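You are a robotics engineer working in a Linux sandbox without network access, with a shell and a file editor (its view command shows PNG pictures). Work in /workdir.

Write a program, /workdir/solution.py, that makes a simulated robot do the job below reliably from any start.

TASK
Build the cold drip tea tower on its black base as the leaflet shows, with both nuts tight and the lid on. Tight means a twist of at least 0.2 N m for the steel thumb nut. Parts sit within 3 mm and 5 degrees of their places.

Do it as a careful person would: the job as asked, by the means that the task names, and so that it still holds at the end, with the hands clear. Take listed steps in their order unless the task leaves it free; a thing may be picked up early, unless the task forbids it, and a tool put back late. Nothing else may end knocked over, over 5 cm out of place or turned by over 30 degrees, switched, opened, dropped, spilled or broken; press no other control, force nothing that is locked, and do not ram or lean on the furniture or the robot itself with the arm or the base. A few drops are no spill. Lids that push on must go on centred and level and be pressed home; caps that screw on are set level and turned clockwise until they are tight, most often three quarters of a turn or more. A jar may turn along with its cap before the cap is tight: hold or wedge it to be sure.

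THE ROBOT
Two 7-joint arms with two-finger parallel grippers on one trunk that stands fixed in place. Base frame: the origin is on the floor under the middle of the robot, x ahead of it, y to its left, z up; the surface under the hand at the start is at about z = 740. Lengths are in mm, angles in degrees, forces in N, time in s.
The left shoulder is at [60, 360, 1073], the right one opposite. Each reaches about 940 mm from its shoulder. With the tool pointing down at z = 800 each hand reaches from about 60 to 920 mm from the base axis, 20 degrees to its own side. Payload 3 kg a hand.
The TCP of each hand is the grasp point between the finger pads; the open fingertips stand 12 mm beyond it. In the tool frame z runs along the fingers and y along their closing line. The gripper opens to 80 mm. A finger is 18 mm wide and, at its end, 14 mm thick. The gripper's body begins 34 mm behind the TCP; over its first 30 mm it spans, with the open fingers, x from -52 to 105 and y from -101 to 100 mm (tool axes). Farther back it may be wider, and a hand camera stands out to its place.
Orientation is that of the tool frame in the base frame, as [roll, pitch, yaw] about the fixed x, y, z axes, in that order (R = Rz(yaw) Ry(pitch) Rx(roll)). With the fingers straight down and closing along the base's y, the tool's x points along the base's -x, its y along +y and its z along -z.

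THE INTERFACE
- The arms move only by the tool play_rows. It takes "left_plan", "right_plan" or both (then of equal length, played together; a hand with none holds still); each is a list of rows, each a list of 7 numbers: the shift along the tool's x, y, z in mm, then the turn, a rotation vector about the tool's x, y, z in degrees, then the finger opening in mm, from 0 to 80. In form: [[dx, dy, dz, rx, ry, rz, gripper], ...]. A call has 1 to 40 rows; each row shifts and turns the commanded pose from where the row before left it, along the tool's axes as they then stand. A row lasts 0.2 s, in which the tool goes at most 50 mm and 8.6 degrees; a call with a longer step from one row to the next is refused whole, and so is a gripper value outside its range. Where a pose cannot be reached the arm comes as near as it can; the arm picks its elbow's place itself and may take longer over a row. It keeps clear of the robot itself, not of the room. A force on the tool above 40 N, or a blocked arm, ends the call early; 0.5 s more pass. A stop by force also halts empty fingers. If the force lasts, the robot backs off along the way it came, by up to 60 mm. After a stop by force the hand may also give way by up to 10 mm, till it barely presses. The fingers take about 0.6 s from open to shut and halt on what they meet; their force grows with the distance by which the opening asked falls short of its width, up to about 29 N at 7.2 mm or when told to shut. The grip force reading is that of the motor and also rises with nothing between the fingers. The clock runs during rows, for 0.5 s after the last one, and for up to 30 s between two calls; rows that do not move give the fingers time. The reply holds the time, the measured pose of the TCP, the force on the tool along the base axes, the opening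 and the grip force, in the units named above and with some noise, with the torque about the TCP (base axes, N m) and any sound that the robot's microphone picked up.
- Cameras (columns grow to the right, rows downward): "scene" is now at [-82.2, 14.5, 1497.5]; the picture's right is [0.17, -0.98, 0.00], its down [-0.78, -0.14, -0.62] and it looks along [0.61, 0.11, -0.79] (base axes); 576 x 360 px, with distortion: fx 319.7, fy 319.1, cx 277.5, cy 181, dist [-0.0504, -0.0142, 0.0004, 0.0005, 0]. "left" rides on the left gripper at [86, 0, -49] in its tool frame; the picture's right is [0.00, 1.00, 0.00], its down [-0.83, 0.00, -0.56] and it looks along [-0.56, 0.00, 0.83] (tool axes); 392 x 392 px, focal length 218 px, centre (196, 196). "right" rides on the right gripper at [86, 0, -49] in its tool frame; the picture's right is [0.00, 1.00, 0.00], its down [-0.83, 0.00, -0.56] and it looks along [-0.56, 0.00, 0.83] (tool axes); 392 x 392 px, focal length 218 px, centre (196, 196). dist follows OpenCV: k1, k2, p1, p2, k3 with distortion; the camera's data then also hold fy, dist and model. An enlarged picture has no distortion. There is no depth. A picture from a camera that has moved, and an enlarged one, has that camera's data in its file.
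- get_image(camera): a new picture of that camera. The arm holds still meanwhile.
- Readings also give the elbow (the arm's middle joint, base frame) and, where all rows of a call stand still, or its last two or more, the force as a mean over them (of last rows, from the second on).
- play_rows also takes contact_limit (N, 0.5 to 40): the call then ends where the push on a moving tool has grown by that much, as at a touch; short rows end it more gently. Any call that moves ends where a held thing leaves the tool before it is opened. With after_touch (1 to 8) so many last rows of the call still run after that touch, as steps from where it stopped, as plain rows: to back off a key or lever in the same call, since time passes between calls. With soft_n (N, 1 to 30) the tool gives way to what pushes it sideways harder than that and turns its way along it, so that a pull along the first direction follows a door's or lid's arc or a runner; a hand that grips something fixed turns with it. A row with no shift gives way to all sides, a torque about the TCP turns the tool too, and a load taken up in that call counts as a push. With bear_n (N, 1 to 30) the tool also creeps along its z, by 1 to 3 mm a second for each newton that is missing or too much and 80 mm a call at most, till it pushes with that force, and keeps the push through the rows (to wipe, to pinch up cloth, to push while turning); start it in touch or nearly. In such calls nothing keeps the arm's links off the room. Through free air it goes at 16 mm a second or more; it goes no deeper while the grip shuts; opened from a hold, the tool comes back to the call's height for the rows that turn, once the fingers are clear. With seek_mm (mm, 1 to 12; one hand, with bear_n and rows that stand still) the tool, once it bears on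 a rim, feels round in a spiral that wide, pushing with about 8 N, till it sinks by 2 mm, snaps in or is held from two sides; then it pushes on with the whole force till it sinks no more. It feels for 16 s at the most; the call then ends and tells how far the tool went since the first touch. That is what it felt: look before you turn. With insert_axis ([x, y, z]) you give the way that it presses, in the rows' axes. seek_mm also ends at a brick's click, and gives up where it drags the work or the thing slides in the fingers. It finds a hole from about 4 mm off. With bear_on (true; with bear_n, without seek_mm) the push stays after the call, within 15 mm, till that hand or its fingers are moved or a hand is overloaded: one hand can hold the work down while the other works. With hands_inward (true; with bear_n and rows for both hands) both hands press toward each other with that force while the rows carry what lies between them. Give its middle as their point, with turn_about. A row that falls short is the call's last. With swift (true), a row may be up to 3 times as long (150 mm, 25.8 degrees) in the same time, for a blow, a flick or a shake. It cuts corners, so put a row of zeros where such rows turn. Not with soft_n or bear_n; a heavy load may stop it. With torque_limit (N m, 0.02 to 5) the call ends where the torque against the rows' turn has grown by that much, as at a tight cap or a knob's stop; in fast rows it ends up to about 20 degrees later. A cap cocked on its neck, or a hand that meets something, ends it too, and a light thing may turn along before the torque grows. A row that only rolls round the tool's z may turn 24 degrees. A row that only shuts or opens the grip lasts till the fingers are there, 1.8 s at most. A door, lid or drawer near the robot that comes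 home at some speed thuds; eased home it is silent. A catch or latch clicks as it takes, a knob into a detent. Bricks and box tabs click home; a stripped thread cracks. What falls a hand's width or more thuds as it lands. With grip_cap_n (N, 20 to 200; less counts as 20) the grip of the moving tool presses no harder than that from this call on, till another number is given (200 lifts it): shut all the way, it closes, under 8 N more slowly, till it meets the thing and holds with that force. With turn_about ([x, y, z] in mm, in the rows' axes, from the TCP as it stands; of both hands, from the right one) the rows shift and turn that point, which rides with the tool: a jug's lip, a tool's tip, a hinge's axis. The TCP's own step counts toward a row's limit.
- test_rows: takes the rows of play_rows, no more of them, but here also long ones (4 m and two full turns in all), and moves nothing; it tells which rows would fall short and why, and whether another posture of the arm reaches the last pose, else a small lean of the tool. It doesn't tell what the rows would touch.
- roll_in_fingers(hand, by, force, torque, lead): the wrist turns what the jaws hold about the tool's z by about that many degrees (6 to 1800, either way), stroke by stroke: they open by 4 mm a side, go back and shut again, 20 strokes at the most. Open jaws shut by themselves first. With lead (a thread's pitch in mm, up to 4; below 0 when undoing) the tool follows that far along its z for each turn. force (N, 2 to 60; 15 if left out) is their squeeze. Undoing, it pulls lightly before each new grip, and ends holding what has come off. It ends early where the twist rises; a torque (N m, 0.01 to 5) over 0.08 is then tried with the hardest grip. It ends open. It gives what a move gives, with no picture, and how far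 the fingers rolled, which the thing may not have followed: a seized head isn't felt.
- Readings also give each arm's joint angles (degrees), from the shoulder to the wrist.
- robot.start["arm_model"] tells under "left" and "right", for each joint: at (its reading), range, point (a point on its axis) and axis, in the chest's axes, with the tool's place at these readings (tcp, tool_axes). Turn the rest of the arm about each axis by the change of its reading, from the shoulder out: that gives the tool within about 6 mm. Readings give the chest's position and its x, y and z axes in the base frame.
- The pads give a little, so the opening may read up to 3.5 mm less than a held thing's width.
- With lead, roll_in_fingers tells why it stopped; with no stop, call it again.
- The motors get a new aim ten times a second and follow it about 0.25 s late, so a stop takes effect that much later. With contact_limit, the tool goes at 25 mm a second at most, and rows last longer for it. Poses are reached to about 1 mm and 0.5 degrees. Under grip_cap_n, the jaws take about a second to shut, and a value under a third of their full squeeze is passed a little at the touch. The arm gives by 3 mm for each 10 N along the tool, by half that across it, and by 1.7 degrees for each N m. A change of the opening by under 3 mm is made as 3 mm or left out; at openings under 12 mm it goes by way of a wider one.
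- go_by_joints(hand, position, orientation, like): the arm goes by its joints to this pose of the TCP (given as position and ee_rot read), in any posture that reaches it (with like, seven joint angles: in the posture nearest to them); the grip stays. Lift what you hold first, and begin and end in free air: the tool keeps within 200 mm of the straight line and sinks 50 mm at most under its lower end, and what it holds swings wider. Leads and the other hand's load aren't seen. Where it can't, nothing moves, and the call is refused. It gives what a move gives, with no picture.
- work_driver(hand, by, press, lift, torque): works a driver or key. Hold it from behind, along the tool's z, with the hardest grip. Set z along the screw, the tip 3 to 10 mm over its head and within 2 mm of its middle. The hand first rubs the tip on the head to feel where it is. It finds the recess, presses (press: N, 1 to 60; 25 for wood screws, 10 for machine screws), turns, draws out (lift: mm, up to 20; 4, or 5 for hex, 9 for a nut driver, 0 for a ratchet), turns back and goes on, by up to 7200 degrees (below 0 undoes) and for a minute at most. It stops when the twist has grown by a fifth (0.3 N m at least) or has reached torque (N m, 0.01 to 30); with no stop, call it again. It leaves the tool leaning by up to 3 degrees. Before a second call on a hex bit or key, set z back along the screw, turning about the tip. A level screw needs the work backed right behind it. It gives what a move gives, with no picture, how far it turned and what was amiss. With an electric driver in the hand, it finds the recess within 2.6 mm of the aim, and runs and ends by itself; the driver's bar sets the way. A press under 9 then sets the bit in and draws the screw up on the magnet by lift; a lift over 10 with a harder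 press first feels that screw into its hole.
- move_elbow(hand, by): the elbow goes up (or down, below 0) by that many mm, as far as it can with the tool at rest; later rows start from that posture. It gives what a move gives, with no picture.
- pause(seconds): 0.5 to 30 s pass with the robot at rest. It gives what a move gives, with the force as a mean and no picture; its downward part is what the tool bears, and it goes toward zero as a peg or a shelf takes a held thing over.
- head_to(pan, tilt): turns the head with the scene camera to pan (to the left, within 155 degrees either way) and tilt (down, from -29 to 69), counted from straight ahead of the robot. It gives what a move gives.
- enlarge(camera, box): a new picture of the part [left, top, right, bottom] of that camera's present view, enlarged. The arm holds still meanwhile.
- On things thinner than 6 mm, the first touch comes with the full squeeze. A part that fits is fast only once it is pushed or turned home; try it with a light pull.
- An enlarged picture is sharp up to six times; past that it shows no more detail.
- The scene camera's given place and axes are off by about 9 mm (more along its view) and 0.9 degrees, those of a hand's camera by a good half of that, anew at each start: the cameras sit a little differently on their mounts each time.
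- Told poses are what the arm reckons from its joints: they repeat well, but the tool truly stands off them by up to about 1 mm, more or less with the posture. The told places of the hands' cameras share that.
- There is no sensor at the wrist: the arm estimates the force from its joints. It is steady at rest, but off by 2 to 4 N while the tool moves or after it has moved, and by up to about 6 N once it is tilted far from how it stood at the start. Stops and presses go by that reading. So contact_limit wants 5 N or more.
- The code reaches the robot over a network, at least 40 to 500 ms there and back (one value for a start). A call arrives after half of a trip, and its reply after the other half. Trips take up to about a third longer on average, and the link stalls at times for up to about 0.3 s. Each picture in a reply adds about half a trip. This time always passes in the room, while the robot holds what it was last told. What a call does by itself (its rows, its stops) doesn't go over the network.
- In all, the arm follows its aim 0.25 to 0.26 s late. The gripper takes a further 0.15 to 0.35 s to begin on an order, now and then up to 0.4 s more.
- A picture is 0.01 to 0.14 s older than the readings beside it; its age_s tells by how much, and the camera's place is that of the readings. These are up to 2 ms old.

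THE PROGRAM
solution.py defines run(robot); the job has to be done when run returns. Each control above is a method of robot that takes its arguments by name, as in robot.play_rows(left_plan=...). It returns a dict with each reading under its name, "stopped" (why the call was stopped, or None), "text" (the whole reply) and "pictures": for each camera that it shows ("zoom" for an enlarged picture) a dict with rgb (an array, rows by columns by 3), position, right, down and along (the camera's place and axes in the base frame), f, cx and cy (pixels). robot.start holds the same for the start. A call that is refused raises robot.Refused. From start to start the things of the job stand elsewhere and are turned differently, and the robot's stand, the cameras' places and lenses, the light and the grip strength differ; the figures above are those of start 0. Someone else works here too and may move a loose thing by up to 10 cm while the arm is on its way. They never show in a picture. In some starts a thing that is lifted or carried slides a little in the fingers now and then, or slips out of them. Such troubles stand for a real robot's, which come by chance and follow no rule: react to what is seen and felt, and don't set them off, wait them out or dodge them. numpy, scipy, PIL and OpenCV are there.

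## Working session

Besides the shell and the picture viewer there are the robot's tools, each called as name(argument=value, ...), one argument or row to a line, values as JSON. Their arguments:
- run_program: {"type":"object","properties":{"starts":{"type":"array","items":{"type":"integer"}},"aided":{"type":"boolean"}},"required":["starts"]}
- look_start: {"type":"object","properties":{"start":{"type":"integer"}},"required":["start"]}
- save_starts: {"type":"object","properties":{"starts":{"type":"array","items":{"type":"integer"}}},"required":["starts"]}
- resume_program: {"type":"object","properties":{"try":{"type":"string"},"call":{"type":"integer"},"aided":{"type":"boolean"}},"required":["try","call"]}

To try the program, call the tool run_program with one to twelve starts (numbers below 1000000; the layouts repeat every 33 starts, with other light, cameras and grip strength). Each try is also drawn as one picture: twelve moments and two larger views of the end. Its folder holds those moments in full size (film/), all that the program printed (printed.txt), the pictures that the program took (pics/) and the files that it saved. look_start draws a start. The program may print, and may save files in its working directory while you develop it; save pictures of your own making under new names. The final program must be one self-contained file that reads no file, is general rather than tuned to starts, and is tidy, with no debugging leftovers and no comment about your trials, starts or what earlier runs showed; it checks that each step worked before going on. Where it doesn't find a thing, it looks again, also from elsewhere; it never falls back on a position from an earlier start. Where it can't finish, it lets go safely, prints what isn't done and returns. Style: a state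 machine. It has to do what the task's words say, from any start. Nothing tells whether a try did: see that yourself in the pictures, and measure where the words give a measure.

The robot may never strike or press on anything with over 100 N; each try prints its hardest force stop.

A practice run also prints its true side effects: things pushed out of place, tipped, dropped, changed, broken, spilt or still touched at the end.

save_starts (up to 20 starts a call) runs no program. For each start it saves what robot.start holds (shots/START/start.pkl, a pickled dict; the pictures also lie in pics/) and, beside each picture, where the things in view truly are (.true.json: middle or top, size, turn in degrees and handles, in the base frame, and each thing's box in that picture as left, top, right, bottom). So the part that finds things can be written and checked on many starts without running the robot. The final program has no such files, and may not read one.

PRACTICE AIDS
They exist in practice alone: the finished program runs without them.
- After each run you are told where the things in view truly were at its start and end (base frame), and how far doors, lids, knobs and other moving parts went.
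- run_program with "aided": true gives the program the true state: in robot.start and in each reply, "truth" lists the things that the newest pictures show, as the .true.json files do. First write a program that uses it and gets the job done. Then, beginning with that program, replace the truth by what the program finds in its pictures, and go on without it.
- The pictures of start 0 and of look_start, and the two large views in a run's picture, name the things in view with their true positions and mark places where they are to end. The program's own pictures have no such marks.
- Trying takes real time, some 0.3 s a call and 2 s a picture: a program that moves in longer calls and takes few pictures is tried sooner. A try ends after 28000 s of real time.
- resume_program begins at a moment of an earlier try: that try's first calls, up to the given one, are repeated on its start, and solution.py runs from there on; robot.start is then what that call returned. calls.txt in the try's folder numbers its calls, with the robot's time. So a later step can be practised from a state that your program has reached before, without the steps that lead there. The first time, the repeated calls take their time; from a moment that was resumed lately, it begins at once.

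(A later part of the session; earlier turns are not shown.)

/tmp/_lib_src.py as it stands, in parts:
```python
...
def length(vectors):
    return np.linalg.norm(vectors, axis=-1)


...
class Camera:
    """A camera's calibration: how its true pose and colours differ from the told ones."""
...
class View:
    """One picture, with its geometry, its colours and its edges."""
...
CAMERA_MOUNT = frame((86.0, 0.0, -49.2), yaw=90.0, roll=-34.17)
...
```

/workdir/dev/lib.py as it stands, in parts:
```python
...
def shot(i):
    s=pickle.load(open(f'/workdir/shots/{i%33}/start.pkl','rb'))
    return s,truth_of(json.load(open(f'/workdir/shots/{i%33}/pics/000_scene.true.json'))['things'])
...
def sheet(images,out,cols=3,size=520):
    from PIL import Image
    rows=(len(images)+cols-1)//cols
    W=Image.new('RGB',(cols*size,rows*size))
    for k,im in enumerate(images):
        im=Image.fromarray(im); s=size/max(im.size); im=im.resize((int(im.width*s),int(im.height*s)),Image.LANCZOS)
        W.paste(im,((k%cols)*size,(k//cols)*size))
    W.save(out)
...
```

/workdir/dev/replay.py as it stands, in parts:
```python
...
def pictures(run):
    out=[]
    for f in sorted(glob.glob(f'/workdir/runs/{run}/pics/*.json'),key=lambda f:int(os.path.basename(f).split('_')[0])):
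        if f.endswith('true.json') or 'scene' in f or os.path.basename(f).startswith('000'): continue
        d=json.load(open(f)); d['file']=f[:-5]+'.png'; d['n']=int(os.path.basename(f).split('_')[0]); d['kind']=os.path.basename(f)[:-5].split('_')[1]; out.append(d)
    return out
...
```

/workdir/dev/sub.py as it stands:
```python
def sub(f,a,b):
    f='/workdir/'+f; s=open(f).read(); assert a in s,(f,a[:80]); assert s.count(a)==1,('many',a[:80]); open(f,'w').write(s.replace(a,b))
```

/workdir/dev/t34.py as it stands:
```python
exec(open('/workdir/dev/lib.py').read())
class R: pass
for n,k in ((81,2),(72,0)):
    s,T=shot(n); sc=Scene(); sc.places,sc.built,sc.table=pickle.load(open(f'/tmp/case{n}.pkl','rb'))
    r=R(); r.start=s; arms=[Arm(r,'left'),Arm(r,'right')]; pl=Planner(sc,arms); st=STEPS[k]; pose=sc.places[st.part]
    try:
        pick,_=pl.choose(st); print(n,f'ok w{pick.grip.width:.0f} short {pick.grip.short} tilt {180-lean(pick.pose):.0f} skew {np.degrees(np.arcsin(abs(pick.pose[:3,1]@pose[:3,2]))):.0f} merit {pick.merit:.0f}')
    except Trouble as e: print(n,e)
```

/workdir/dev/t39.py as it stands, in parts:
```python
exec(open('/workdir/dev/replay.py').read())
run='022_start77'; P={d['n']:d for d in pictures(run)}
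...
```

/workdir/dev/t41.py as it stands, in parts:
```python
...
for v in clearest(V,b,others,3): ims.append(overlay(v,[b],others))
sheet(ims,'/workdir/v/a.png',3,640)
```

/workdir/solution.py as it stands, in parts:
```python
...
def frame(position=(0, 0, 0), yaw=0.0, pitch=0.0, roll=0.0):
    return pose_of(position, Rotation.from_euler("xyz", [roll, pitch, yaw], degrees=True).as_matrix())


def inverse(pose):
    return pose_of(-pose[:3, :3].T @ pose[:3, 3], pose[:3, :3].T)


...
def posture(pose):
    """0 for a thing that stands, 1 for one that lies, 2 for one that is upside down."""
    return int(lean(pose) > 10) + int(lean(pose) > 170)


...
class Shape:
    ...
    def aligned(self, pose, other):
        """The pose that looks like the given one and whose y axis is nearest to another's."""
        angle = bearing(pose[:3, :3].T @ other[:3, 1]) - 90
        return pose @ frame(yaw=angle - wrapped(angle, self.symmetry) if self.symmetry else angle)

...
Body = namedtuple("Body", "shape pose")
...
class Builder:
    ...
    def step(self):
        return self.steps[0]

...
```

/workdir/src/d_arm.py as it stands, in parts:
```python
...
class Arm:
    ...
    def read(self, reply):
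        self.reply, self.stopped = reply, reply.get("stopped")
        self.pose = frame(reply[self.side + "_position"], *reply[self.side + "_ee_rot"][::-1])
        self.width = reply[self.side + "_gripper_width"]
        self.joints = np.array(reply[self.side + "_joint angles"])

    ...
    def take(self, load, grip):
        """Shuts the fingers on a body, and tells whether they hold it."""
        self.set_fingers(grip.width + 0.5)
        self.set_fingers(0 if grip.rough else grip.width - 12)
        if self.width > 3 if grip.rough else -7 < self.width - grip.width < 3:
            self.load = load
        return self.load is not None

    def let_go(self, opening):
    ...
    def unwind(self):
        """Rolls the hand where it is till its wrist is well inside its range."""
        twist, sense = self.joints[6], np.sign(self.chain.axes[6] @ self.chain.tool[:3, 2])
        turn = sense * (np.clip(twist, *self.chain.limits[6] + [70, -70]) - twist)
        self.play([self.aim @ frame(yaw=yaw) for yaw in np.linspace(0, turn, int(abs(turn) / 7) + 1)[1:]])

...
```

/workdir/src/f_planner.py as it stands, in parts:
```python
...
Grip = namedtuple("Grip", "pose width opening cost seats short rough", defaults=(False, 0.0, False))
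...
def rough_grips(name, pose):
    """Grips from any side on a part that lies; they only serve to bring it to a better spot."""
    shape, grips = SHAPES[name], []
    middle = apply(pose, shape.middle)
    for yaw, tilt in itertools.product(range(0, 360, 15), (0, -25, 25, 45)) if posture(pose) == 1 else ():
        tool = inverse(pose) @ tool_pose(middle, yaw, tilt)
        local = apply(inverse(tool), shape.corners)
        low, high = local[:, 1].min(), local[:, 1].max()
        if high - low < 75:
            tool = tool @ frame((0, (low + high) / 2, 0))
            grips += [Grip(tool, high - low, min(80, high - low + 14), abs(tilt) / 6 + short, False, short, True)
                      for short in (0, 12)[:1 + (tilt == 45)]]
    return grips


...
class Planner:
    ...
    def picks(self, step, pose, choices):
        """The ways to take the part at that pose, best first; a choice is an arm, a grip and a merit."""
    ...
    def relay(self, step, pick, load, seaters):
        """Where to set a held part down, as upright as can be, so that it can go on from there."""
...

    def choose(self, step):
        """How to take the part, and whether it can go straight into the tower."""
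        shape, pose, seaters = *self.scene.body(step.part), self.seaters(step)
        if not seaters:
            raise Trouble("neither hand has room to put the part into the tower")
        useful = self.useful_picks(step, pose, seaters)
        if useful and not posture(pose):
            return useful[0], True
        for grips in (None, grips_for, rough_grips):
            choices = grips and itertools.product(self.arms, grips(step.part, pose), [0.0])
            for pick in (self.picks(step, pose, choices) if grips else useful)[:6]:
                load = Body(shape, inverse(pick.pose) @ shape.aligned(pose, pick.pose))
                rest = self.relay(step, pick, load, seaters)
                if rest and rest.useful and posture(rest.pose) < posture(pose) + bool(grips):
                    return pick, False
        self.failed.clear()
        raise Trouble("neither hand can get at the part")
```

View /workdir/runs/024_start84/film.png

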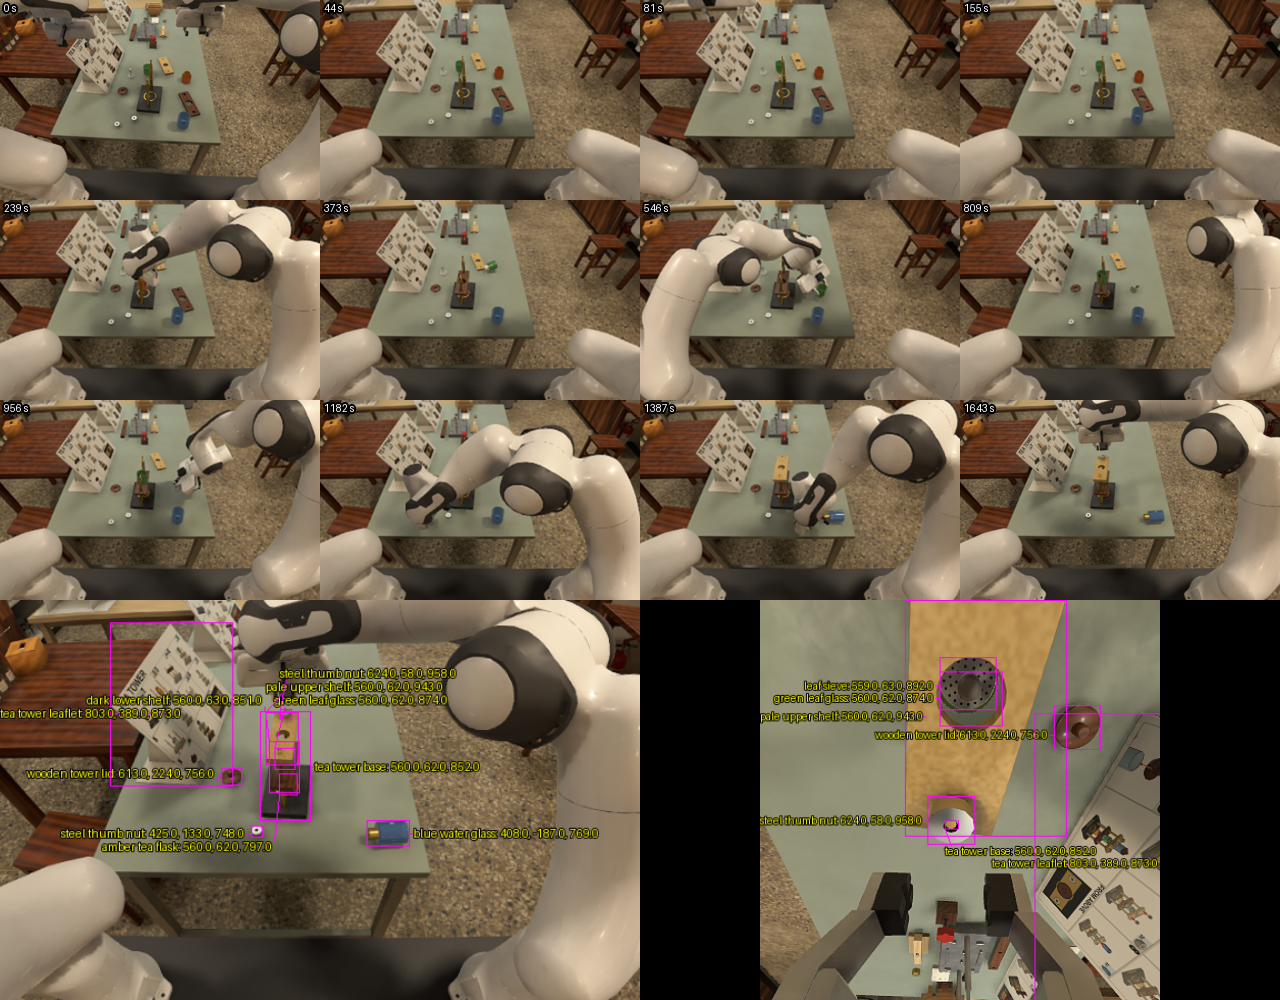

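```bash
cd /workdir && cat > /tmp/e1.py <<'EOF'
exec(open('/workdir/dev/sub.py').read())
sub('src/f_planner.py','''        for grips in (None, grips_for, rough_grips):
            choices = grips and itertools.product(self.arms, grips(step.part, pose), [0.0])
            for pick in (self.picks(step, pose, choices) if grips else useful)[:6]:
                load = Body(shape, inverse(pick.pose) @ shape.aligned(pose, pick.pose))
                rest = self.relay(step, pick, load, seaters)
                if rest and rest.useful and posture(rest.pose) < posture(pose) + bool(grips):
                    return pick, False
''','''        for pick, worst in self.detours(step, pose, useful):
            load = Body(shape, inverse(pick.pose) @ shape.aligned(pose, pick.pose))
            rest = self.relay(step, pick, load, seaters)
            if rest and rest.useful and posture(rest.pose) <= worst:
                return pick, False
''')
sub('src/f_planner.py','''    def choose(self, step):
''','''    def detours(self, step, pose, useful):
        """Picks for setting a part down elsewhere, each with the worst posture that is worth it."""
        for pick in useful[:6]:
            yield pick, posture(pose) - 1
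        for grips in (grips_for, rough_grips):
            choices = itertools.product(self.arms, grips(step.part, pose), [0.0])
            for pick in self.picks(step, pose, choices)[:6]:
                yield pick, posture(pose)

    def choose(self, step):
''')
sub('src/f_planner.py','''        low, high = local[:, 1].min(), local[:, 1].max()
        if high - low < 75:
            tool = tool @ frame((0, (low + high) / 2, 0))
            grips += [Grip(tool, high - low, min(80, high - low + 14), abs(tilt) / 6 + short, False, short, True)
                      for short in (0, 12)[:1 + (tilt == 45)]]
''','''        width = np.ptp(local[:, 1])
        if width < 75:
            tool = tool @ frame((0, local[:, 1].min() + width / 2, 0))
            grips += [Grip(tool, width, min(80, width + 14), abs(tilt) / 6 + short, short=short, rough=True)
                      for short in ((0, 12) if tilt == 45 else (0,))]
''')
sub('src/d_arm.py','''        if self.width > 3 if grip.rough else -7 < self.width - grip.width < 3:
            self.load = load
        return self.load is not None
''','''        held = self.width > 3 if grip.rough else -7 < self.width - grip.width < 3
        self.load = load if held else None
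        return held
''')
EOF
python3 /tmp/e1.py; python3 build.py final; awk 'length>110{print FILENAME": "FNR}' solution.py; python3 -m pyflakes solution.py 2>&1 | head; export OMP_NUM_THREADS=1; python3 dev/dry.py all "range(0,33,2)" > /tmp/d0.txt 2>&1 & python3 dev/dry.py all "range(1,33,2)" > /tmp/d1.txt 2>&1; wait; sort -n /tmp/d0.txt /tmp/d1.txt | cut -c1-200; python3 dev/t34.py
```

```text
2246 lines
python3.13: No module named pyflakes
0 10s c336 sw166 dark:l*58/18/L0 pale:r*58/18/L0 pale:r58/0/L0   | 
1 23s c395 sw186 dark:l*58/33/L0 green:l*52/45/L0 pale:l*58/33/L0 pale:r58/0/L0 first :l*25/15/L0 second:r*25/22/L0   | 
2 22s c364 sw180 flask:l*56/15/L0 green:l*52/38/L0 pale:r58/0/L0 second:l*25/30/L0   | 
3 19s c363 sw182 flask:r*56/30/L0 green:l*52/22/L0 pale:r58/0/L0 second:l*25/22/L0   | 
4 12s c369 sw204 dark:l*58/18/L0 green:l*52/30/L0 pale:l58/0/L0   | 
5 13s c345 sw175 flask:r*56/47/L0 pale:l*58/0/L0 pale:l58/0/L0   | 
6 17s c379 sw199 flask:r*56/45/L0 dark:l*58/18/L0 green:l*52/30/L0 pale:l58/0/L0   | 
7 10s c296 sw170 flask:l*56/15/L0 pale:l58/0/L0  release, second nut: [0.0, 0.0, 0.0, 1.165657448662827e-31, 7.090513127235268e-31, 8.8660244909032, 31.0] | Not done; these are not in the tower: secon
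8 18s c355 sw174 sieve:r*14/38/L0 pale:l*58/18/L0 pale:l58/0/L0 first :l*25/30/L0   | 
9 11s c333 sw176 flask:l*56/22/L0 pale:r58/0/L0   | 
10 15s c335 sw166 flask:l*56/15/L0 pale:l58/0/L0 second:l*25/22/L0   | 
11 14s c365 sw196 green:l*52/22/L0 pale:l58/0/L0 second:l*25/22/L0   | 
12 13s c306 sw164 dark:l*58/18/L0 green:r*52/15/L0 pale:l58/0/L0  release, second nut: [0.0, 0.0, 0.0, -9.641106783303398e-32, -3.9120483140090783e-31, -9.255595005439941, 31.0] | Not done; these are 
13 19s c389 sw208 flask:l*56/22/L0 dark:r*66/12/L0 green:r*52/38/L0 pale:r58/0/L0   | 
14 25s c399 sw200 dark:l*66/12/L0 green:l*52/30/L0 pale:l58/0/L0 first :r*25/22/L0 lid:r*18/30/L0   | 
15 19s c357 sw174 dark:r*58/18/L0 green:r*52/15/L0 pale:r58/0/L0 first :r*25/38/L0   | 
16 6s c284 sw141 pale:r58/0/L0   | 
17 11s c336 sw181 flask:r*56/22/L0 pale:r58/0/L0   | 
18 9s c324 sw166 pale:r*58/33/L0 pale:r58/0/L0   | 
19 6s c313 sw167 pale:r58/0/L0   | 
20 12s c335 sw167 dark:l*58/0/L0 green:r*52/38/L0 pale:l16/0/L0   | 
21 16s c365 sw200 flask:l*56/30/L0 green:l*52/15/L0 pale:l58/0/L0   | 
22 14s c294 sw152 dark:l*58/18/L0 green:l*52/38/L0 pale:r16/0/L0 first :l*25/22/L0  release, first nut: [0.0, 0.0, 0.0, -1.7016017408649766e-31, -1.2693743540356628e-32, 10.329311849400847, 31.0] | No
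23 13s c320 sw153 dark:l*58/33/L0 green:l*52/38/L0 pale:r58/0/L0   | 
24 8s c305 sw152 dark:r*65/0/L0 pale:r58/0/L0   | 
25 19s c364 sw184 flask:l*56/22/L0 green:l*52/45/L0 pale:r*70/22/L0 pale:r58/0/L0   | 
26 15s c305 sw183 flask:r*56/30/L0 green:l*52/22/L0 pale:l16/0/L0  release, first nut: [0.0, 0.0, 0.0, 1.988917710027772e-31, -7.724405748471782e-31, 9.10645217888758, 31.0] | Not done; these are not 
27 17s c375 sw197 flask:r*56/15/L0 dark:l*58/18/L0 pale:l*58/18/L0 pale:l58/0/L0   | 
28 21s c354 sw171 flask:r*56/15/L0 green:l*52/22/L0 pale:l58/0/L0 second:l*25/22/L0   | 
29 10s c333 sw178 green:l*52/22/L0 pale:l16/0/L0   | 
30 9s c267 sw155 green:r*52/45/L0 pale:r58/0/L0  release, first nut: [0.0, 0.0, 0.0, 5.672073280417246e-30, -2.2688293121668983e-29, 8.799843579217843, 31.0] | Not done; these are not in the tower: fi
31 14s c363 sw193 green:l*52/38/L0 pale:l58/0/L0 second:l*25/38/L0   | 
32 13s c341 sw181 flask:l*56/22/L0 pale:l16/0/L0   | 
81 ok w71 short 0 tilt 41 skew 24 merit 15
72 ok w72 short 12 tilt 40 skew 82 merit 20
```

```bash
cd /workdir && cat > /tmp/e1.py <<'EOF'
exec(open('/workdir/dev/sub.py').read())
sub('src/d_arm.py','np.linspace(0, turn, int(abs(turn) / 7) + 1)[1:]','np.linspace(0, turn, int(abs(turn) / 7) + 2)[1:]')
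EOF
python3 /tmp/e1.py; export OMP_NUM_THREADS=1; python3 dev/dry.py all "[7,12,22]" > /tmp/d0.txt 2>&1 & python3 dev/dry.py all "[26,30]" > /tmp/d1.txt 2>&1; wait; sort -n /tmp/d0.txt /tmp/d1.txt | cut -c1-200; python3 build.py final; cp solution.py finals/v2.py; cp -r src /tmp/src_v2
```

```text
7 17s c364 sw193 flask:l*56/15/L0 pale:l58/0/L0 blue:l*58/47/L0   | 
12 21s c367 sw182 dark:l*58/18/L0 green:r*52/15/L0 pale:l58/0/L0 lid:r*18/15/L0   | 
22 15s c357 sw168 dark:l*58/18/L0 green:l*52/38/L0 pale:r16/0/L0 first :l*25/22/L0   | 
26 18s c398 sw217 flask:r*56/30/L0 green:l*52/22/L0 pale:l16/0/L0 second:l*25/22/L0   | 
30 10s c338 sw180 green:r*52/45/L0 pale:r58/0/L0   | 
2246 lines
```

run_program(
  starts=[86,87,88,89,90,91,92,93,94,95,96,97],
)

```text
start 86: the program ran to its end; ended at 991 s after 411 calls; force stops 0; side effects: none; picture: runs/025_start86/film.png
truly, at the start (base frame, mm): tea tower base middle [407.0, -220.0, 852.0], turned 110.0 degrees; amber tea flask middle [750.0, 20.0, 773.0], turned -113.0 degrees; green leaf glass middle [920.0, -168.0, 778.0], turned -5.0 degrees; blue water glass middle [540.0, 18.0, 786.0], turned 66.0 degrees; dark lower shelf middle [631.0, -36.0, 747.0], turned -95.0 degrees; pale upper shelf middle [779.0, 144.0, 747.0], turned -5.0 degrees; leaf sieve middle [452.0, 82.0, 769.0], turned -86.0 degrees; wooden tower lid middle [634.0, -190.0, 756.0], turned -122.0 degrees; steel thumb nut middle [394.0, 104.0, 748.0], turned 123.0 degrees; steel thumb nut middle [568.0, 141.0, 748.0], turned -168.0 degrees; tea tower leaflet middle [630.0, 301.0, 873.0], turned 0.0 degrees
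truly, at the end (base frame, mm): tea tower base middle [407.0, -219.0, 852.0], turned 110.0 degrees; amber tea flask middle [407.0, -220.0, 797.0], turned 51.0 degrees; green leaf glass middle [407.0, -220.0, 874.0], turned 87.0 degrees; blue water glass middle [406.0, -219.0, 974.0], turned -160.0 degrees; dark lower shelf middle [407.0, -219.0, 851.0], turned -70.0 degrees; pale upper shelf middle [407.0, -219.0, 943.0], turned 110.0 degrees; leaf sieve middle [407.0, -220.0, 892.0], turned -126.0 degrees; wooden tower lid middle [407.0, -220.0, 1028.0], turned -120.0 degrees; steel thumb nut middle [429.0, -279.0, 958.0], turned -26.0 degrees; steel thumb nut middle [385.0, -159.0, 958.0], turned 24.0 degrees
The tower is built.

start 87: the program ran to its end; ended at 1193 s after 520 calls; force stops 0; side effects: none; picture: runs/025_start87/film.png
truly, at the start (base frame, mm): tea tower base middle [395.0, -22.0, 852.0], turned -92.0 degrees; amber tea flask middle [897.0, 182.0, 773.0], turned -78.0 degrees; green leaf glass middle [829.0, 90.0, 778.0], turned 103.0 degrees; blue water glass middle [344.0, 163.0, 786.0], turned -63.0 degrees; dark lower shelf middle [779.0, -141.0, 747.0], turned 174.0 degrees; pale upper shelf middle [741.0, 110.0, 747.0], turned 84.0 degrees; leaf sieve middle [537.0, 79.0, 769.0], turned 63.0 degrees; wooden tower lid middle [536.0, 205.0, 756.0], turned -24.0 degrees; steel thumb nut middle [337.0, 257.0, 748.0], turned 85.0 degrees; steel thumb nut middle [612.0, 156.0, 748.0], turned 24.0 degrees; tea tower leaflet middle [730.0, 382.0, 873.0], turned 3.0 degrees
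truly, at the end (base frame, mm): tea tower base middle [394.0, -22.0, 852.0], turned -92.0 degrees; amber tea flask middle [394.0, -21.0, 797.0], turned 123.0 degrees; green leaf glass middle [396.0, -21.0, 874.0], turned 125.0 degrees; blue water glass middle [394.0, -22.0, 974.0], turned -78.0 degrees; dark lower shelf middle [395.0, -21.0, 851.0], turned -92.0 degrees; pale upper shelf middle [395.0, -22.0, 943.0], turned 88.0 degrees; leaf sieve middle [396.0, -20.0, 892.0], turned 60.0 degrees; wooden tower lid middle [394.0, -22.0, 1028.0], turned -97.0 degrees; steel thumb nut middle [392.0, -86.0, 958.0], turned 3.0 degrees; steel thumb nut middle [397.0, 42.0, 958.0], turned -86.0 degrees
lift, lid: the part has left the fingers
The tower is built.

start 88: the program ran to its end; ended at 1139 s after 468 calls; force stops 0; side effects: none; picture: runs/025_start88/film.png
truly, at the start (base frame, mm): tea tower base middle [496.0, 72.0, 852.0], turned -1.0 degrees; amber tea flask middle [803.0, 218.0, 773.0], turned -138.0 degrees; green leaf glass middle [889.0, 48.0, 778.0], turned -13.0 degrees; blue water glass middle [319.0, 203.0, 786.0], turned -175.0 degrees; dark lower shelf middle [686.0, 139.0, 747.0], turned -103.0 degrees; pale upper shelf middle [802.0, -17.0, 747.0], turned 98.0 degrees; leaf sieve middle [547.0, -66.0, 769.0], turned -136.0 degrees; wooden tower lid middle [563.0, 212.0, 756.0], turned 100.0 degrees; steel thumb nut middle [673.0, 11.0, 748.0], turned 167.0 degrees; steel thumb nut middle [299.0, 69.0, 748.0], turned -97.0 degrees; tea tower leaflet middle [707.0, 395.0, 873.0], turned -1.0 degrees
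truly, at the end (base frame, mm): tea tower base middle [496.0, 72.0, 852.0], turned -1.0 degrees; amber tea flask middle [497.0, 72.0, 797.0], turned 29.0 degrees; green leaf glass middle [496.0, 71.0, 874.0], turned -14.0 degrees; blue water glass middle [496.0, 72.0, 974.0], turned -176.0 degrees; dark lower shelf middle [496.0, 71.0, 851.0], turned 179.0 degrees; pale upper shelf middle [496.0, 72.0, 943.0], turned 179.0 degrees; wooden tower lid middle [496.0, 73.0, 1028.0], turned 134.0 degrees; steel thumb nut middle [560.0, 71.0, 958.0], turned -108.0 degrees; steel thumb nut middle [432.0, 72.0, 958.0], turned -176.0 degrees
The tower is built.

start 89: the program ran to its end; ended at 1322 s after 520 calls; force stops 0; side effects: none; picture: runs/025_start89/film.png
truly, at the start (base frame, mm): tea tower base middle [492.0, 43.0, 852.0], turned 21.0 degrees; amber tea flask middle [752.0, 118.0, 773.0], turned 148.0 degrees; green leaf glass middle [876.0, 49.0, 778.0], turned -13.0 degrees; blue water glass middle [323.0, 174.0, 786.0], turned -51.0 degrees; dark lower shelf middle [656.0, 75.0, 747.0], turned 85.0 degrees; pale upper shelf middle [741.0, -127.0, 747.0], turned -167.0 degrees; leaf sieve middle [539.0, -147.0, 769.0], turned -115.0 degrees; wooden tower lid middle [444.0, -159.0, 756.0], turned -90.0 degrees; steel thumb nut middle [425.0, 181.0, 748.0], turned 46.0 degrees; steel thumb nut middle [261.0, 39.0, 748.0], turned -54.0 degrees; tea tower leaflet middle [600.0, 385.0, 873.0], turned 9.0 degrees
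truly, at the end (base frame, mm): tea tower base middle [491.0, 43.0, 852.0], turned 21.0 degrees; amber tea flask middle [492.0, 43.0, 797.0], turned 133.0 degrees; green leaf glass middle [492.0, 42.0, 874.0], turned -177.0 degrees; blue water glass middle [493.0, 43.0, 974.0], turned -29.0 degrees; dark lower shelf middle [492.0, 43.0, 851.0], turned -159.0 degrees; pale upper shelf middle [492.0, 43.0, 943.0], turned 22.0 degrees; wooden tower lid middle [492.0, 44.0, 1028.0], turned 147.0 degrees; steel thumb nut middle [432.0, 20.0, 958.0], turned -115.0 degrees; steel thumb nut middle [551.0, 67.0, 958.0], turned 88.0 degrees
insert, pale shelf: the part does not go in
The tower is built.

start 90: the program ran to its end; ended at 1225 s after 557 calls; force stops 0; side effects: none; picture: runs/025_start90/film.png
truly, at the start (base frame, mm): tea tower base middle [548.0, -133.0, 852.0], turned 15.0 degrees; amber tea flask middle [651.0, 13.0, 773.0], turned 34.0 degrees; green leaf glass middle [789.0, -153.0, 778.0], turned 104.0 degrees; blue water glass middle [275.0, -63.0, 786.0], turned -110.0 degrees; dark lower shelf middle [837.0, -61.0, 747.0], turned 2.0 degrees; pale upper shelf middle [642.0, -304.0, 747.0], turned 11.0 degrees; leaf sieve middle [401.0, 54.0, 769.0], turned -140.0 degrees; wooden tower lid middle [291.0, -264.0, 756.0], turned 65.0 degrees; steel thumb nut middle [311.0, -171.0, 748.0], turned -49.0 degrees; steel thumb nut middle [391.0, -95.0, 748.0], turned 109.0 degrees; tea tower leaflet middle [689.0, 188.0, 873.0], turned 3.0 degrees
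truly, at the end (base frame, mm): tea tower base middle [548.0, -132.0, 852.0], turned 15.0 degrees; amber tea flask middle [548.0, -133.0, 797.0], turned -47.0 degrees; green leaf glass middle [548.0, -133.0, 874.0], turned 155.0 degrees; blue water glass middle [549.0, -132.0, 974.0], turned 121.0 degrees; dark lower shelf middle [548.0, -132.0, 851.0], turned -165.0 degrees; pale upper shelf middle [549.0, -132.0, 943.0], turned 14.0 degrees; wooden tower lid middle [549.0, -132.0, 1028.0], turned 67.0 degrees; steel thumb nut middle [486.0, -149.0, 958.0], turned 175.0 degrees; steel thumb nut middle [610.0, -116.0, 958.0], turned -41.0 degrees
approach, lid: it found no way there; nothing moved
approach, lid: it found no way there; nothing moved
approach, lid: it found no way there; nothing moved
The tower is built.

start 91: the program ran to its end; ended at 1149 s after 489 calls; force stops 0; side effects: none; picture: runs/025_start91/film.png
truly, at the start (base frame, mm): tea tower base middle [612.0, 127.0, 852.0], turned 4.0 degrees; amber tea flask middle [772.0, 167.0, 773.0], turned 37.0 degrees; green leaf glass middle [898.0, 244.0, 778.0], turned 0.0 degrees; blue water glass middle [401.0, 217.0, 786.0], turned -64.0 degrees; dark lower shelf middle [527.0, -87.0, 747.0], turned 6.0 degrees; pale upper shelf middle [857.0, -18.0, 747.0], turned 97.0 degrees; leaf sieve middle [367.0, 20.0, 769.0], turned 175.0 degrees; wooden tower lid middle [739.0, -35.0, 756.0], turned 157.0 degrees; steel thumb nut middle [593.0, 265.0, 748.0], turned 40.0 degrees; steel thumb nut middle [512.0, 239.0, 748.0], turned 146.0 degrees; tea tower leaflet middle [744.0, 443.0, 873.0], turned -8.0 degrees
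truly, at the end (base frame, mm): tea tower base middle [612.0, 125.0, 852.0], turned 3.0 degrees; amber tea flask middle [612.0, 125.0, 797.0], turned -158.0 degrees; green leaf glass middle [612.0, 126.0, 874.0], turned 33.0 degrees; blue water glass middle [611.0, 125.0, 974.0], turned 149.0 degrees; dark lower shelf middle [612.0, 125.0, 851.0], turned -177.0 degrees; pale upper shelf middle [612.0, 125.0, 943.0], turned -176.0 degrees; wooden tower lid middle [611.0, 125.0, 1028.0], turned -175.0 degrees; steel thumb nut middle [676.0, 129.0, 958.0], turned 4.0 degrees; steel thumb nut middle [548.0, 121.0, 958.0], turned -3.0 degrees
The tower is built.

start 92: the program ran to its end; ended at 1338 s after 590 calls; force stops 0; side effects: none; picture: runs/025_start92/film.png
truly, at the start (base frame, mm): tea tower base middle [462.0, 85.0, 852.0], turned 0.0 degrees; amber tea flask middle [845.0, 8.0, 773.0], turned 58.0 degrees; green leaf glass middle [856.0, 183.0, 778.0], turned -140.0 degrees; blue water glass middle [432.0, 283.0, 786.0], turned -54.0 degrees; dark lower shelf middle [645.0, -121.0, 747.0], turned 83.0 degrees; pale upper shelf middle [690.0, 128.0, 747.0], turned 59.0 degrees; leaf sieve middle [522.0, -58.0, 769.0], turned -97.0 degrees; wooden tower lid middle [348.0, -138.0, 756.0], turned 138.0 degrees; steel thumb nut middle [462.0, -111.0, 748.0], turned -14.0 degrees; steel thumb nut middle [522.0, 195.0, 748.0], turned 110.0 degrees; tea tower leaflet middle [758.0, 353.0, 873.0], turned -5.0 degrees
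truly, at the end (base frame, mm): tea tower base middle [461.0, 86.0, 852.0], turned 0.0 degrees; blue water glass middle [462.0, 84.0, 974.0], turned -54.0 degrees; dark lower shelf middle [461.0, 85.0, 851.0], turned 0.0 degrees; pale upper shelf middle [461.0, 85.0, 943.0], turned 0.0 degrees; wooden tower lid middle [462.0, 85.0, 1028.0], turned 11.0 degrees; steel thumb nut middle [525.0, 86.0, 958.0], turned 43.0 degrees; steel thumb nut middle [397.0, 85.0, 958.0], turned -144.0 degrees
grasp, sieve: the hand met something on its way to the part
carry, lid: the part has left the fingers
The tower is built.

start 93: the program ran to its end; ended at 1191 s after 448 calls; force stops 0; side effects: none; picture: runs/025_start93/film.png
truly, at the start (base frame, mm): tea tower base middle [525.0, 63.0, 852.0], turned -8.0 degrees; amber tea flask middle [831.0, -116.0, 773.0], turned -82.0 degrees; green leaf glass middle [678.0, -227.0, 778.0], turned 115.0 degrees; blue water glass middle [342.0, 68.0, 786.0], turned -90.0 degrees; dark lower shelf middle [696.0, 84.0, 747.0], turned 75.0 degrees; pale upper shelf middle [837.0, 54.0, 747.0], turned -54.0 degrees; leaf sieve middle [473.0, -199.0, 769.0], turned -6.0 degrees; wooden tower lid middle [476.0, -80.0, 756.0], turned -21.0 degrees; steel thumb nut middle [633.0, -154.0, 748.0], turned -20.0 degrees; steel thumb nut middle [551.0, -138.0, 748.0], turned 64.0 degrees; tea tower leaflet middle [644.0, 330.0, 873.0], turned 0.0 degrees; press screw middle [980.0, 25.0, 781.0], turned 0.0 degrees; screw stand middle [980.0, 25.0, 756.0], turned 0.0 degrees
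truly, at the end (base frame, mm): tea tower base middle [525.0, 63.0, 852.0], turned -6.0 degrees; amber tea flask middle [525.0, 63.0, 797.0], turned -71.0 degrees; green leaf glass middle [524.0, 63.0, 874.0], turned 150.0 degrees; blue water glass middle [525.0, 64.0, 974.0], turned 83.0 degrees; dark lower shelf middle [524.0, 63.0, 851.0], turned 173.0 degrees; pale upper shelf middle [525.0, 64.0, 943.0], turned 173.0 degrees; leaf sieve middle [524.0, 63.0, 892.0], turned -54.0 degrees; wooden tower lid middle [525.0, 64.0, 1028.0], turned 73.0 degrees; steel thumb nut middle [461.0, 71.0, 958.0], turned -63.0 degrees; steel thumb nut middle [588.0, 56.0, 958.0], turned -157.0 degrees
The tower is built.

start 94: the program ran to its end; ended at 1163 s after 473 calls; force stops 0; side effects: none; picture: runs/025_start94/film.png
truly, at the start (base frame, mm): tea tower base middle [470.0, 125.0, 852.0], turned 97.0 degrees; amber tea flask middle [830.0, -125.0, 773.0], turned -127.0 degrees; green leaf glass middle [852.0, 96.0, 778.0], turned 10.0 degrees; blue water glass middle [301.0, 139.0, 786.0], turned 78.0 degrees; dark lower shelf middle [662.0, 36.0, 747.0], turned 49.0 degrees; pale upper shelf middle [783.0, 215.0, 747.0], turned -177.0 degrees; leaf sieve middle [278.0, -32.0, 769.0], turned -120.0 degrees; wooden tower lid middle [352.0, 297.0, 756.0], turned 174.0 degrees; steel thumb nut middle [504.0, -155.0, 748.0], turned -44.0 degrees; steel thumb nut middle [596.0, 173.0, 748.0], turned 79.0 degrees; tea tower leaflet middle [641.0, 382.0, 873.0], turned 6.0 degrees
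truly, at the end (base frame, mm): tea tower base middle [469.0, 125.0, 852.0], turned 98.0 degrees; amber tea flask middle [469.0, 126.0, 797.0], turned 174.0 degrees; green leaf glass middle [468.0, 123.0, 874.0], turned 54.0 degrees; blue water glass middle [470.0, 125.0, 974.0], turned 175.0 degrees; dark lower shelf middle [469.0, 124.0, 851.0], turned 98.0 degrees; pale upper shelf middle [470.0, 125.0, 943.0], turned 97.0 degrees; wooden tower lid middle [470.0, 124.0, 1028.0], turned 175.0 degrees; steel thumb nut middle [461.0, 189.0, 958.0], turned -78.0 degrees; steel thumb nut middle [478.0, 62.0, 958.0], turned 15.0 degrees
The tower is built.

start 95: the program ran to its end; ended at 1334 s after 677 calls; force stops 0; side effects: none; picture: runs/025_start95/film.png
truly, at the start (base frame, mm): tea tower base middle [526.0, 63.0, 852.0], turned -93.0 degrees; amber tea flask middle [837.0, -159.0, 773.0], turned -23.0 degrees; green leaf glass middle [911.0, 223.0, 778.0], turned -101.0 degrees; blue water glass middle [317.0, 255.0, 786.0], turned -176.0 degrees; dark lower shelf middle [649.0, -60.0, 747.0], turned -94.0 degrees; pale upper shelf middle [797.0, 28.0, 747.0], turned 13.0 degrees; leaf sieve middle [464.0, -180.0, 769.0], turned -160.0 degrees; wooden tower lid middle [330.0, -41.0, 756.0], turned 116.0 degrees; steel thumb nut middle [379.0, 68.0, 748.0], turned -111.0 degrees; steel thumb nut middle [311.0, 61.0, 748.0], turned -175.0 degrees; tea tower leaflet middle [613.0, 283.0, 873.0], turned 0.0 degrees
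truly, at the end (base frame, mm): tea tower base middle [526.0, 63.0, 852.0], turned -93.0 degrees; amber tea flask middle [526.0, 63.0, 797.0], turned 147.0 degrees; green leaf glass middle [525.0, 64.0, 874.0], turned 62.0 degrees; blue water glass middle [526.0, 63.0, 974.0], turned -149.0 degrees; dark lower shelf middle [526.0, 64.0, 851.0], turned -93.0 degrees; pale upper shelf middle [526.0, 64.0, 943.0], turned 87.0 degrees; leaf sieve middle [525.0, 63.0, 892.0], turned 64.0 degrees; wooden tower lid middle [525.0, 63.0, 1028.0], turned 120.0 degrees; steel thumb nut middle [529.0, 127.0, 958.0], turned -32.0 degrees; steel thumb nut middle [522.0, 0.0, 958.0], turned -98.0 degrees
lift, first nut: the part has left the fingers
approach, first nut: the left arm has no free way
lift, lid: the part has left the fingers
The tower is built.

start 96: the program ran to its end; ended at 1115 s after 467 calls; force stops 0; side effects: none; picture: runs/025_start96/film.png
truly, at the start (base frame, mm): tea tower base middle [534.0, 4.0, 852.0], turned -4.0 degrees; amber tea flask middle [595.0, -242.0, 773.0], turned 98.0 degrees; green leaf glass middle [882.0, -5.0, 778.0], turned -131.0 degrees; blue water glass middle [424.0, -263.0, 786.0], turned 80.0 degrees; dark lower shelf middle [487.0, -126.0, 747.0], turned 2.0 degrees; pale upper shelf middle [763.0, -101.0, 747.0], turned 120.0 degrees; leaf sieve middle [337.0, 125.0, 769.0], turned 138.0 degrees; wooden tower lid middle [315.0, -98.0, 756.0], turned -147.0 degrees; steel thumb nut middle [481.0, 113.0, 748.0], turned -86.0 degrees; steel thumb nut middle [613.0, -131.0, 748.0], turned -41.0 degrees; tea tower leaflet middle [749.0, 271.0, 873.0], turned 10.0 degrees
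truly, at the end (base frame, mm): tea tower base middle [534.0, 4.0, 852.0], turned -3.0 degrees; amber tea flask middle [534.0, 4.0, 797.0], turned -155.0 degrees; green leaf glass middle [535.0, 4.0, 874.0], turned -134.0 degrees; blue water glass middle [534.0, 4.0, 974.0], turned 76.0 degrees; dark lower shelf middle [534.0, 4.0, 851.0], turned -3.0 degrees; pale upper shelf middle [534.0, 4.0, 943.0], turned 177.0 degrees; wooden tower lid middle [534.0, 4.0, 1028.0], turned -120.0 degrees; steel thumb nut middle [598.0, 1.0, 958.0], turned -26.0 degrees; steel thumb nut middle [470.0, 8.0, 958.0], turned -13.0 degrees
lift, flask: the part has left the fingers
The tower is built.

start 97: the program ran to its end; ended at 1131 s after 447 calls; force stops 0; side effects: none; picture: runs/025_start97/film.png
truly, at the start (base frame, mm): tea tower base middle [490.0, 72.0, 852.0], turned -17.0 degrees; amber tea flask middle [662.0, 173.0, 773.0], turned -14.0 degrees; green leaf glass middle [893.0, 44.0, 778.0], turned 31.0 degrees; blue water glass middle [391.0, 233.0, 786.0], turned 142.0 degrees; dark lower shelf middle [594.0, -184.0, 747.0], turned 110.0 degrees; pale upper shelf middle [695.0, -31.0, 747.0], turned 89.0 degrees; leaf sieve middle [281.0, -51.0, 769.0], turned -111.0 degrees; wooden tower lid middle [479.0, -123.0, 756.0], turned -173.0 degrees; steel thumb nut middle [297.0, 98.0, 748.0], turned -61.0 degrees; steel thumb nut middle [631.0, 60.0, 748.0], turned 3.0 degrees; tea tower leaflet middle [704.0, 346.0, 873.0], turned 1.0 degrees
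truly, at the end (base frame, mm): tea tower base middle [489.0, 72.0, 852.0], turned -17.0 degrees; amber tea flask middle [489.0, 72.0, 797.0], turned 59.0 degrees; green leaf glass middle [490.0, 72.0, 874.0], turned -112.0 degrees; blue water glass middle [489.0, 72.0, 974.0], turned -116.0 degrees; dark lower shelf middle [490.0, 72.0, 851.0], turned -17.0 degrees; pale upper shelf middle [489.0, 72.0, 943.0], turned -17.0 degrees; wooden tower lid middle [489.0, 72.0, 1028.0], turned 20.0 degrees; steel thumb nut middle [551.0, 53.0, 958.0], turned 47.0 degrees; steel thumb nut middle [428.0, 91.0, 958.0], turned 9.0 degrees
The tower is built.
```

```bash
cd /workdir && cmp solution.py finals/v2.py && cat dev/t26.py | head -30; ls runs/025_start92 runs/025_start92/film; ls runs/025_start92/pics | tail -5
```

```text
exec(open('/workdir/dev/lib.py').read())
import re
rows=[]
for r in sorted(sum((glob.glob(a) for a in sys.argv[1:]),[])):
    if 'tower is built' not in open(r+'/log.txt').read(): continue
    T={}
    for f in sorted(glob.glob(r+'/d*_measure.pkl'))[-14:]:
        for t in pickle.load(open(f,'rb'))['truth']:
            n=NAMES.get(t['name'])
            if n: T[n]=np.array(t['centre'])
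    b=T['base']
    f=lambda a,c:(T[a]-T[c])[:2].astype(int).tolist() if a in T and length((T[a]-b)[:2])<10 else None
    est=re.findall(r'in tower lid off place \[([^]]*)\]',open(r+'/log.txt').read())[-1]
    print(r[5:],'pale-base',f('pale shelf','base'),'blue-pale',f('blue glass','pale shelf'),'lid-blue',f('lid','blue glass'),'LID',f('lid','base'),'est',est,'| dark',f('dark shelf','base'),'green',f('green glass','base'),'sieve',f('sieve','base'),'flask',f('flask','base'))
runs/025_start92:
calls.txt
film
film.png
pics
printed.txt
solution.py

runs/025_start92/film:
00_0s.png
01_31s.png
02_68s.png
03_144s.png
04_202s.png
05_288s.png
06_401s.png
07_550s.png
08_761s.png
09_1011s.png
10_1192s.png
11_1338s.png
631_zoom.png
641_zoom.json
641_zoom.png
642_zoom.json
642_zoom.png
```

View /workdir/runs/025_start92/film.png

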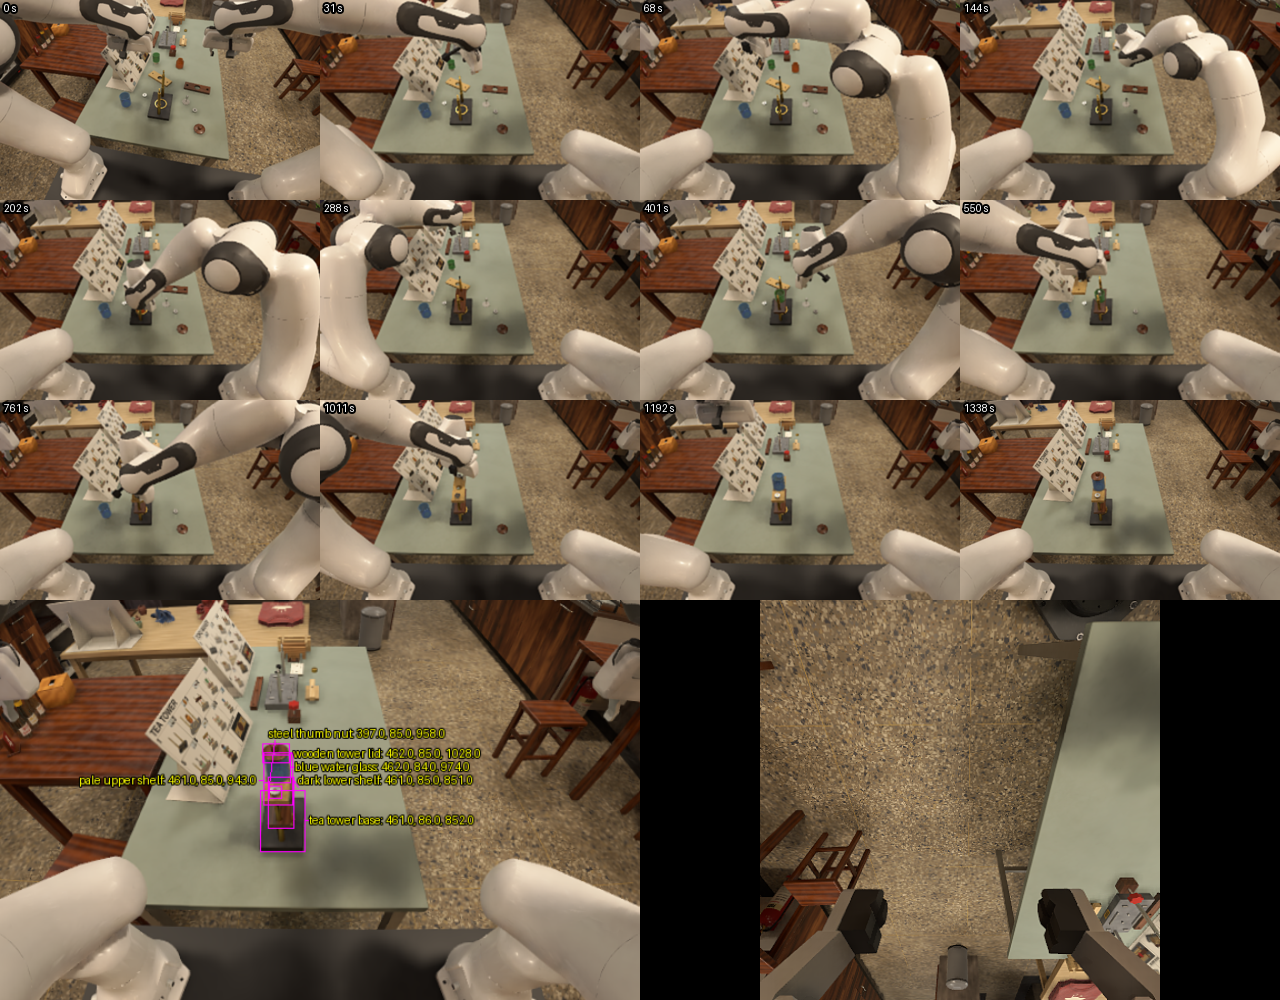

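```bash
cd /workdir && cat > dev/t42.py <<'EOF'
"for runs without hooks: the sieve's check picture, and the last picture of the whole tower"
exec(open('/workdir/dev/replay.py').read())
ims=[]
for r in sys.argv[1:]:
    P=pictures(r); n=int(r.split('start')[1]); base=shot(n)[1]['base'][:3,3]; pick=None
    for a,b in zip(P,P[1:]):
        tool=View(dict(b,rgb=np.zeros((4,4,3))),Camera()).told@inverse(CAMERA_MOUNT)
        if b['n']==a['n']+1 and a['kind']==b['kind']=='zoom' and length((tool[:3,3]-base)[:2])<8 and 990<tool[2,3]<1004 and 1050<b['f']<1290: pick=b
    for d in (pick,P[-2]):
        im=np.array(Image.open(d['file']).convert('RGB')) if d else np.zeros((392,392,3),np.uint8)
        cv2.putText(im,f"{n} #{d and d['n']}",(5,24),0,.8,(255,255,0),2); ims.append(im)
sheet(ims,'/workdir/v/a.png',6,320)
EOF
export OMP_NUM_THREADS=1; python3 dev/t42.py $(for i in $(seq 86 97); do echo 025_start$i; done)
```

```text
(no output)
```

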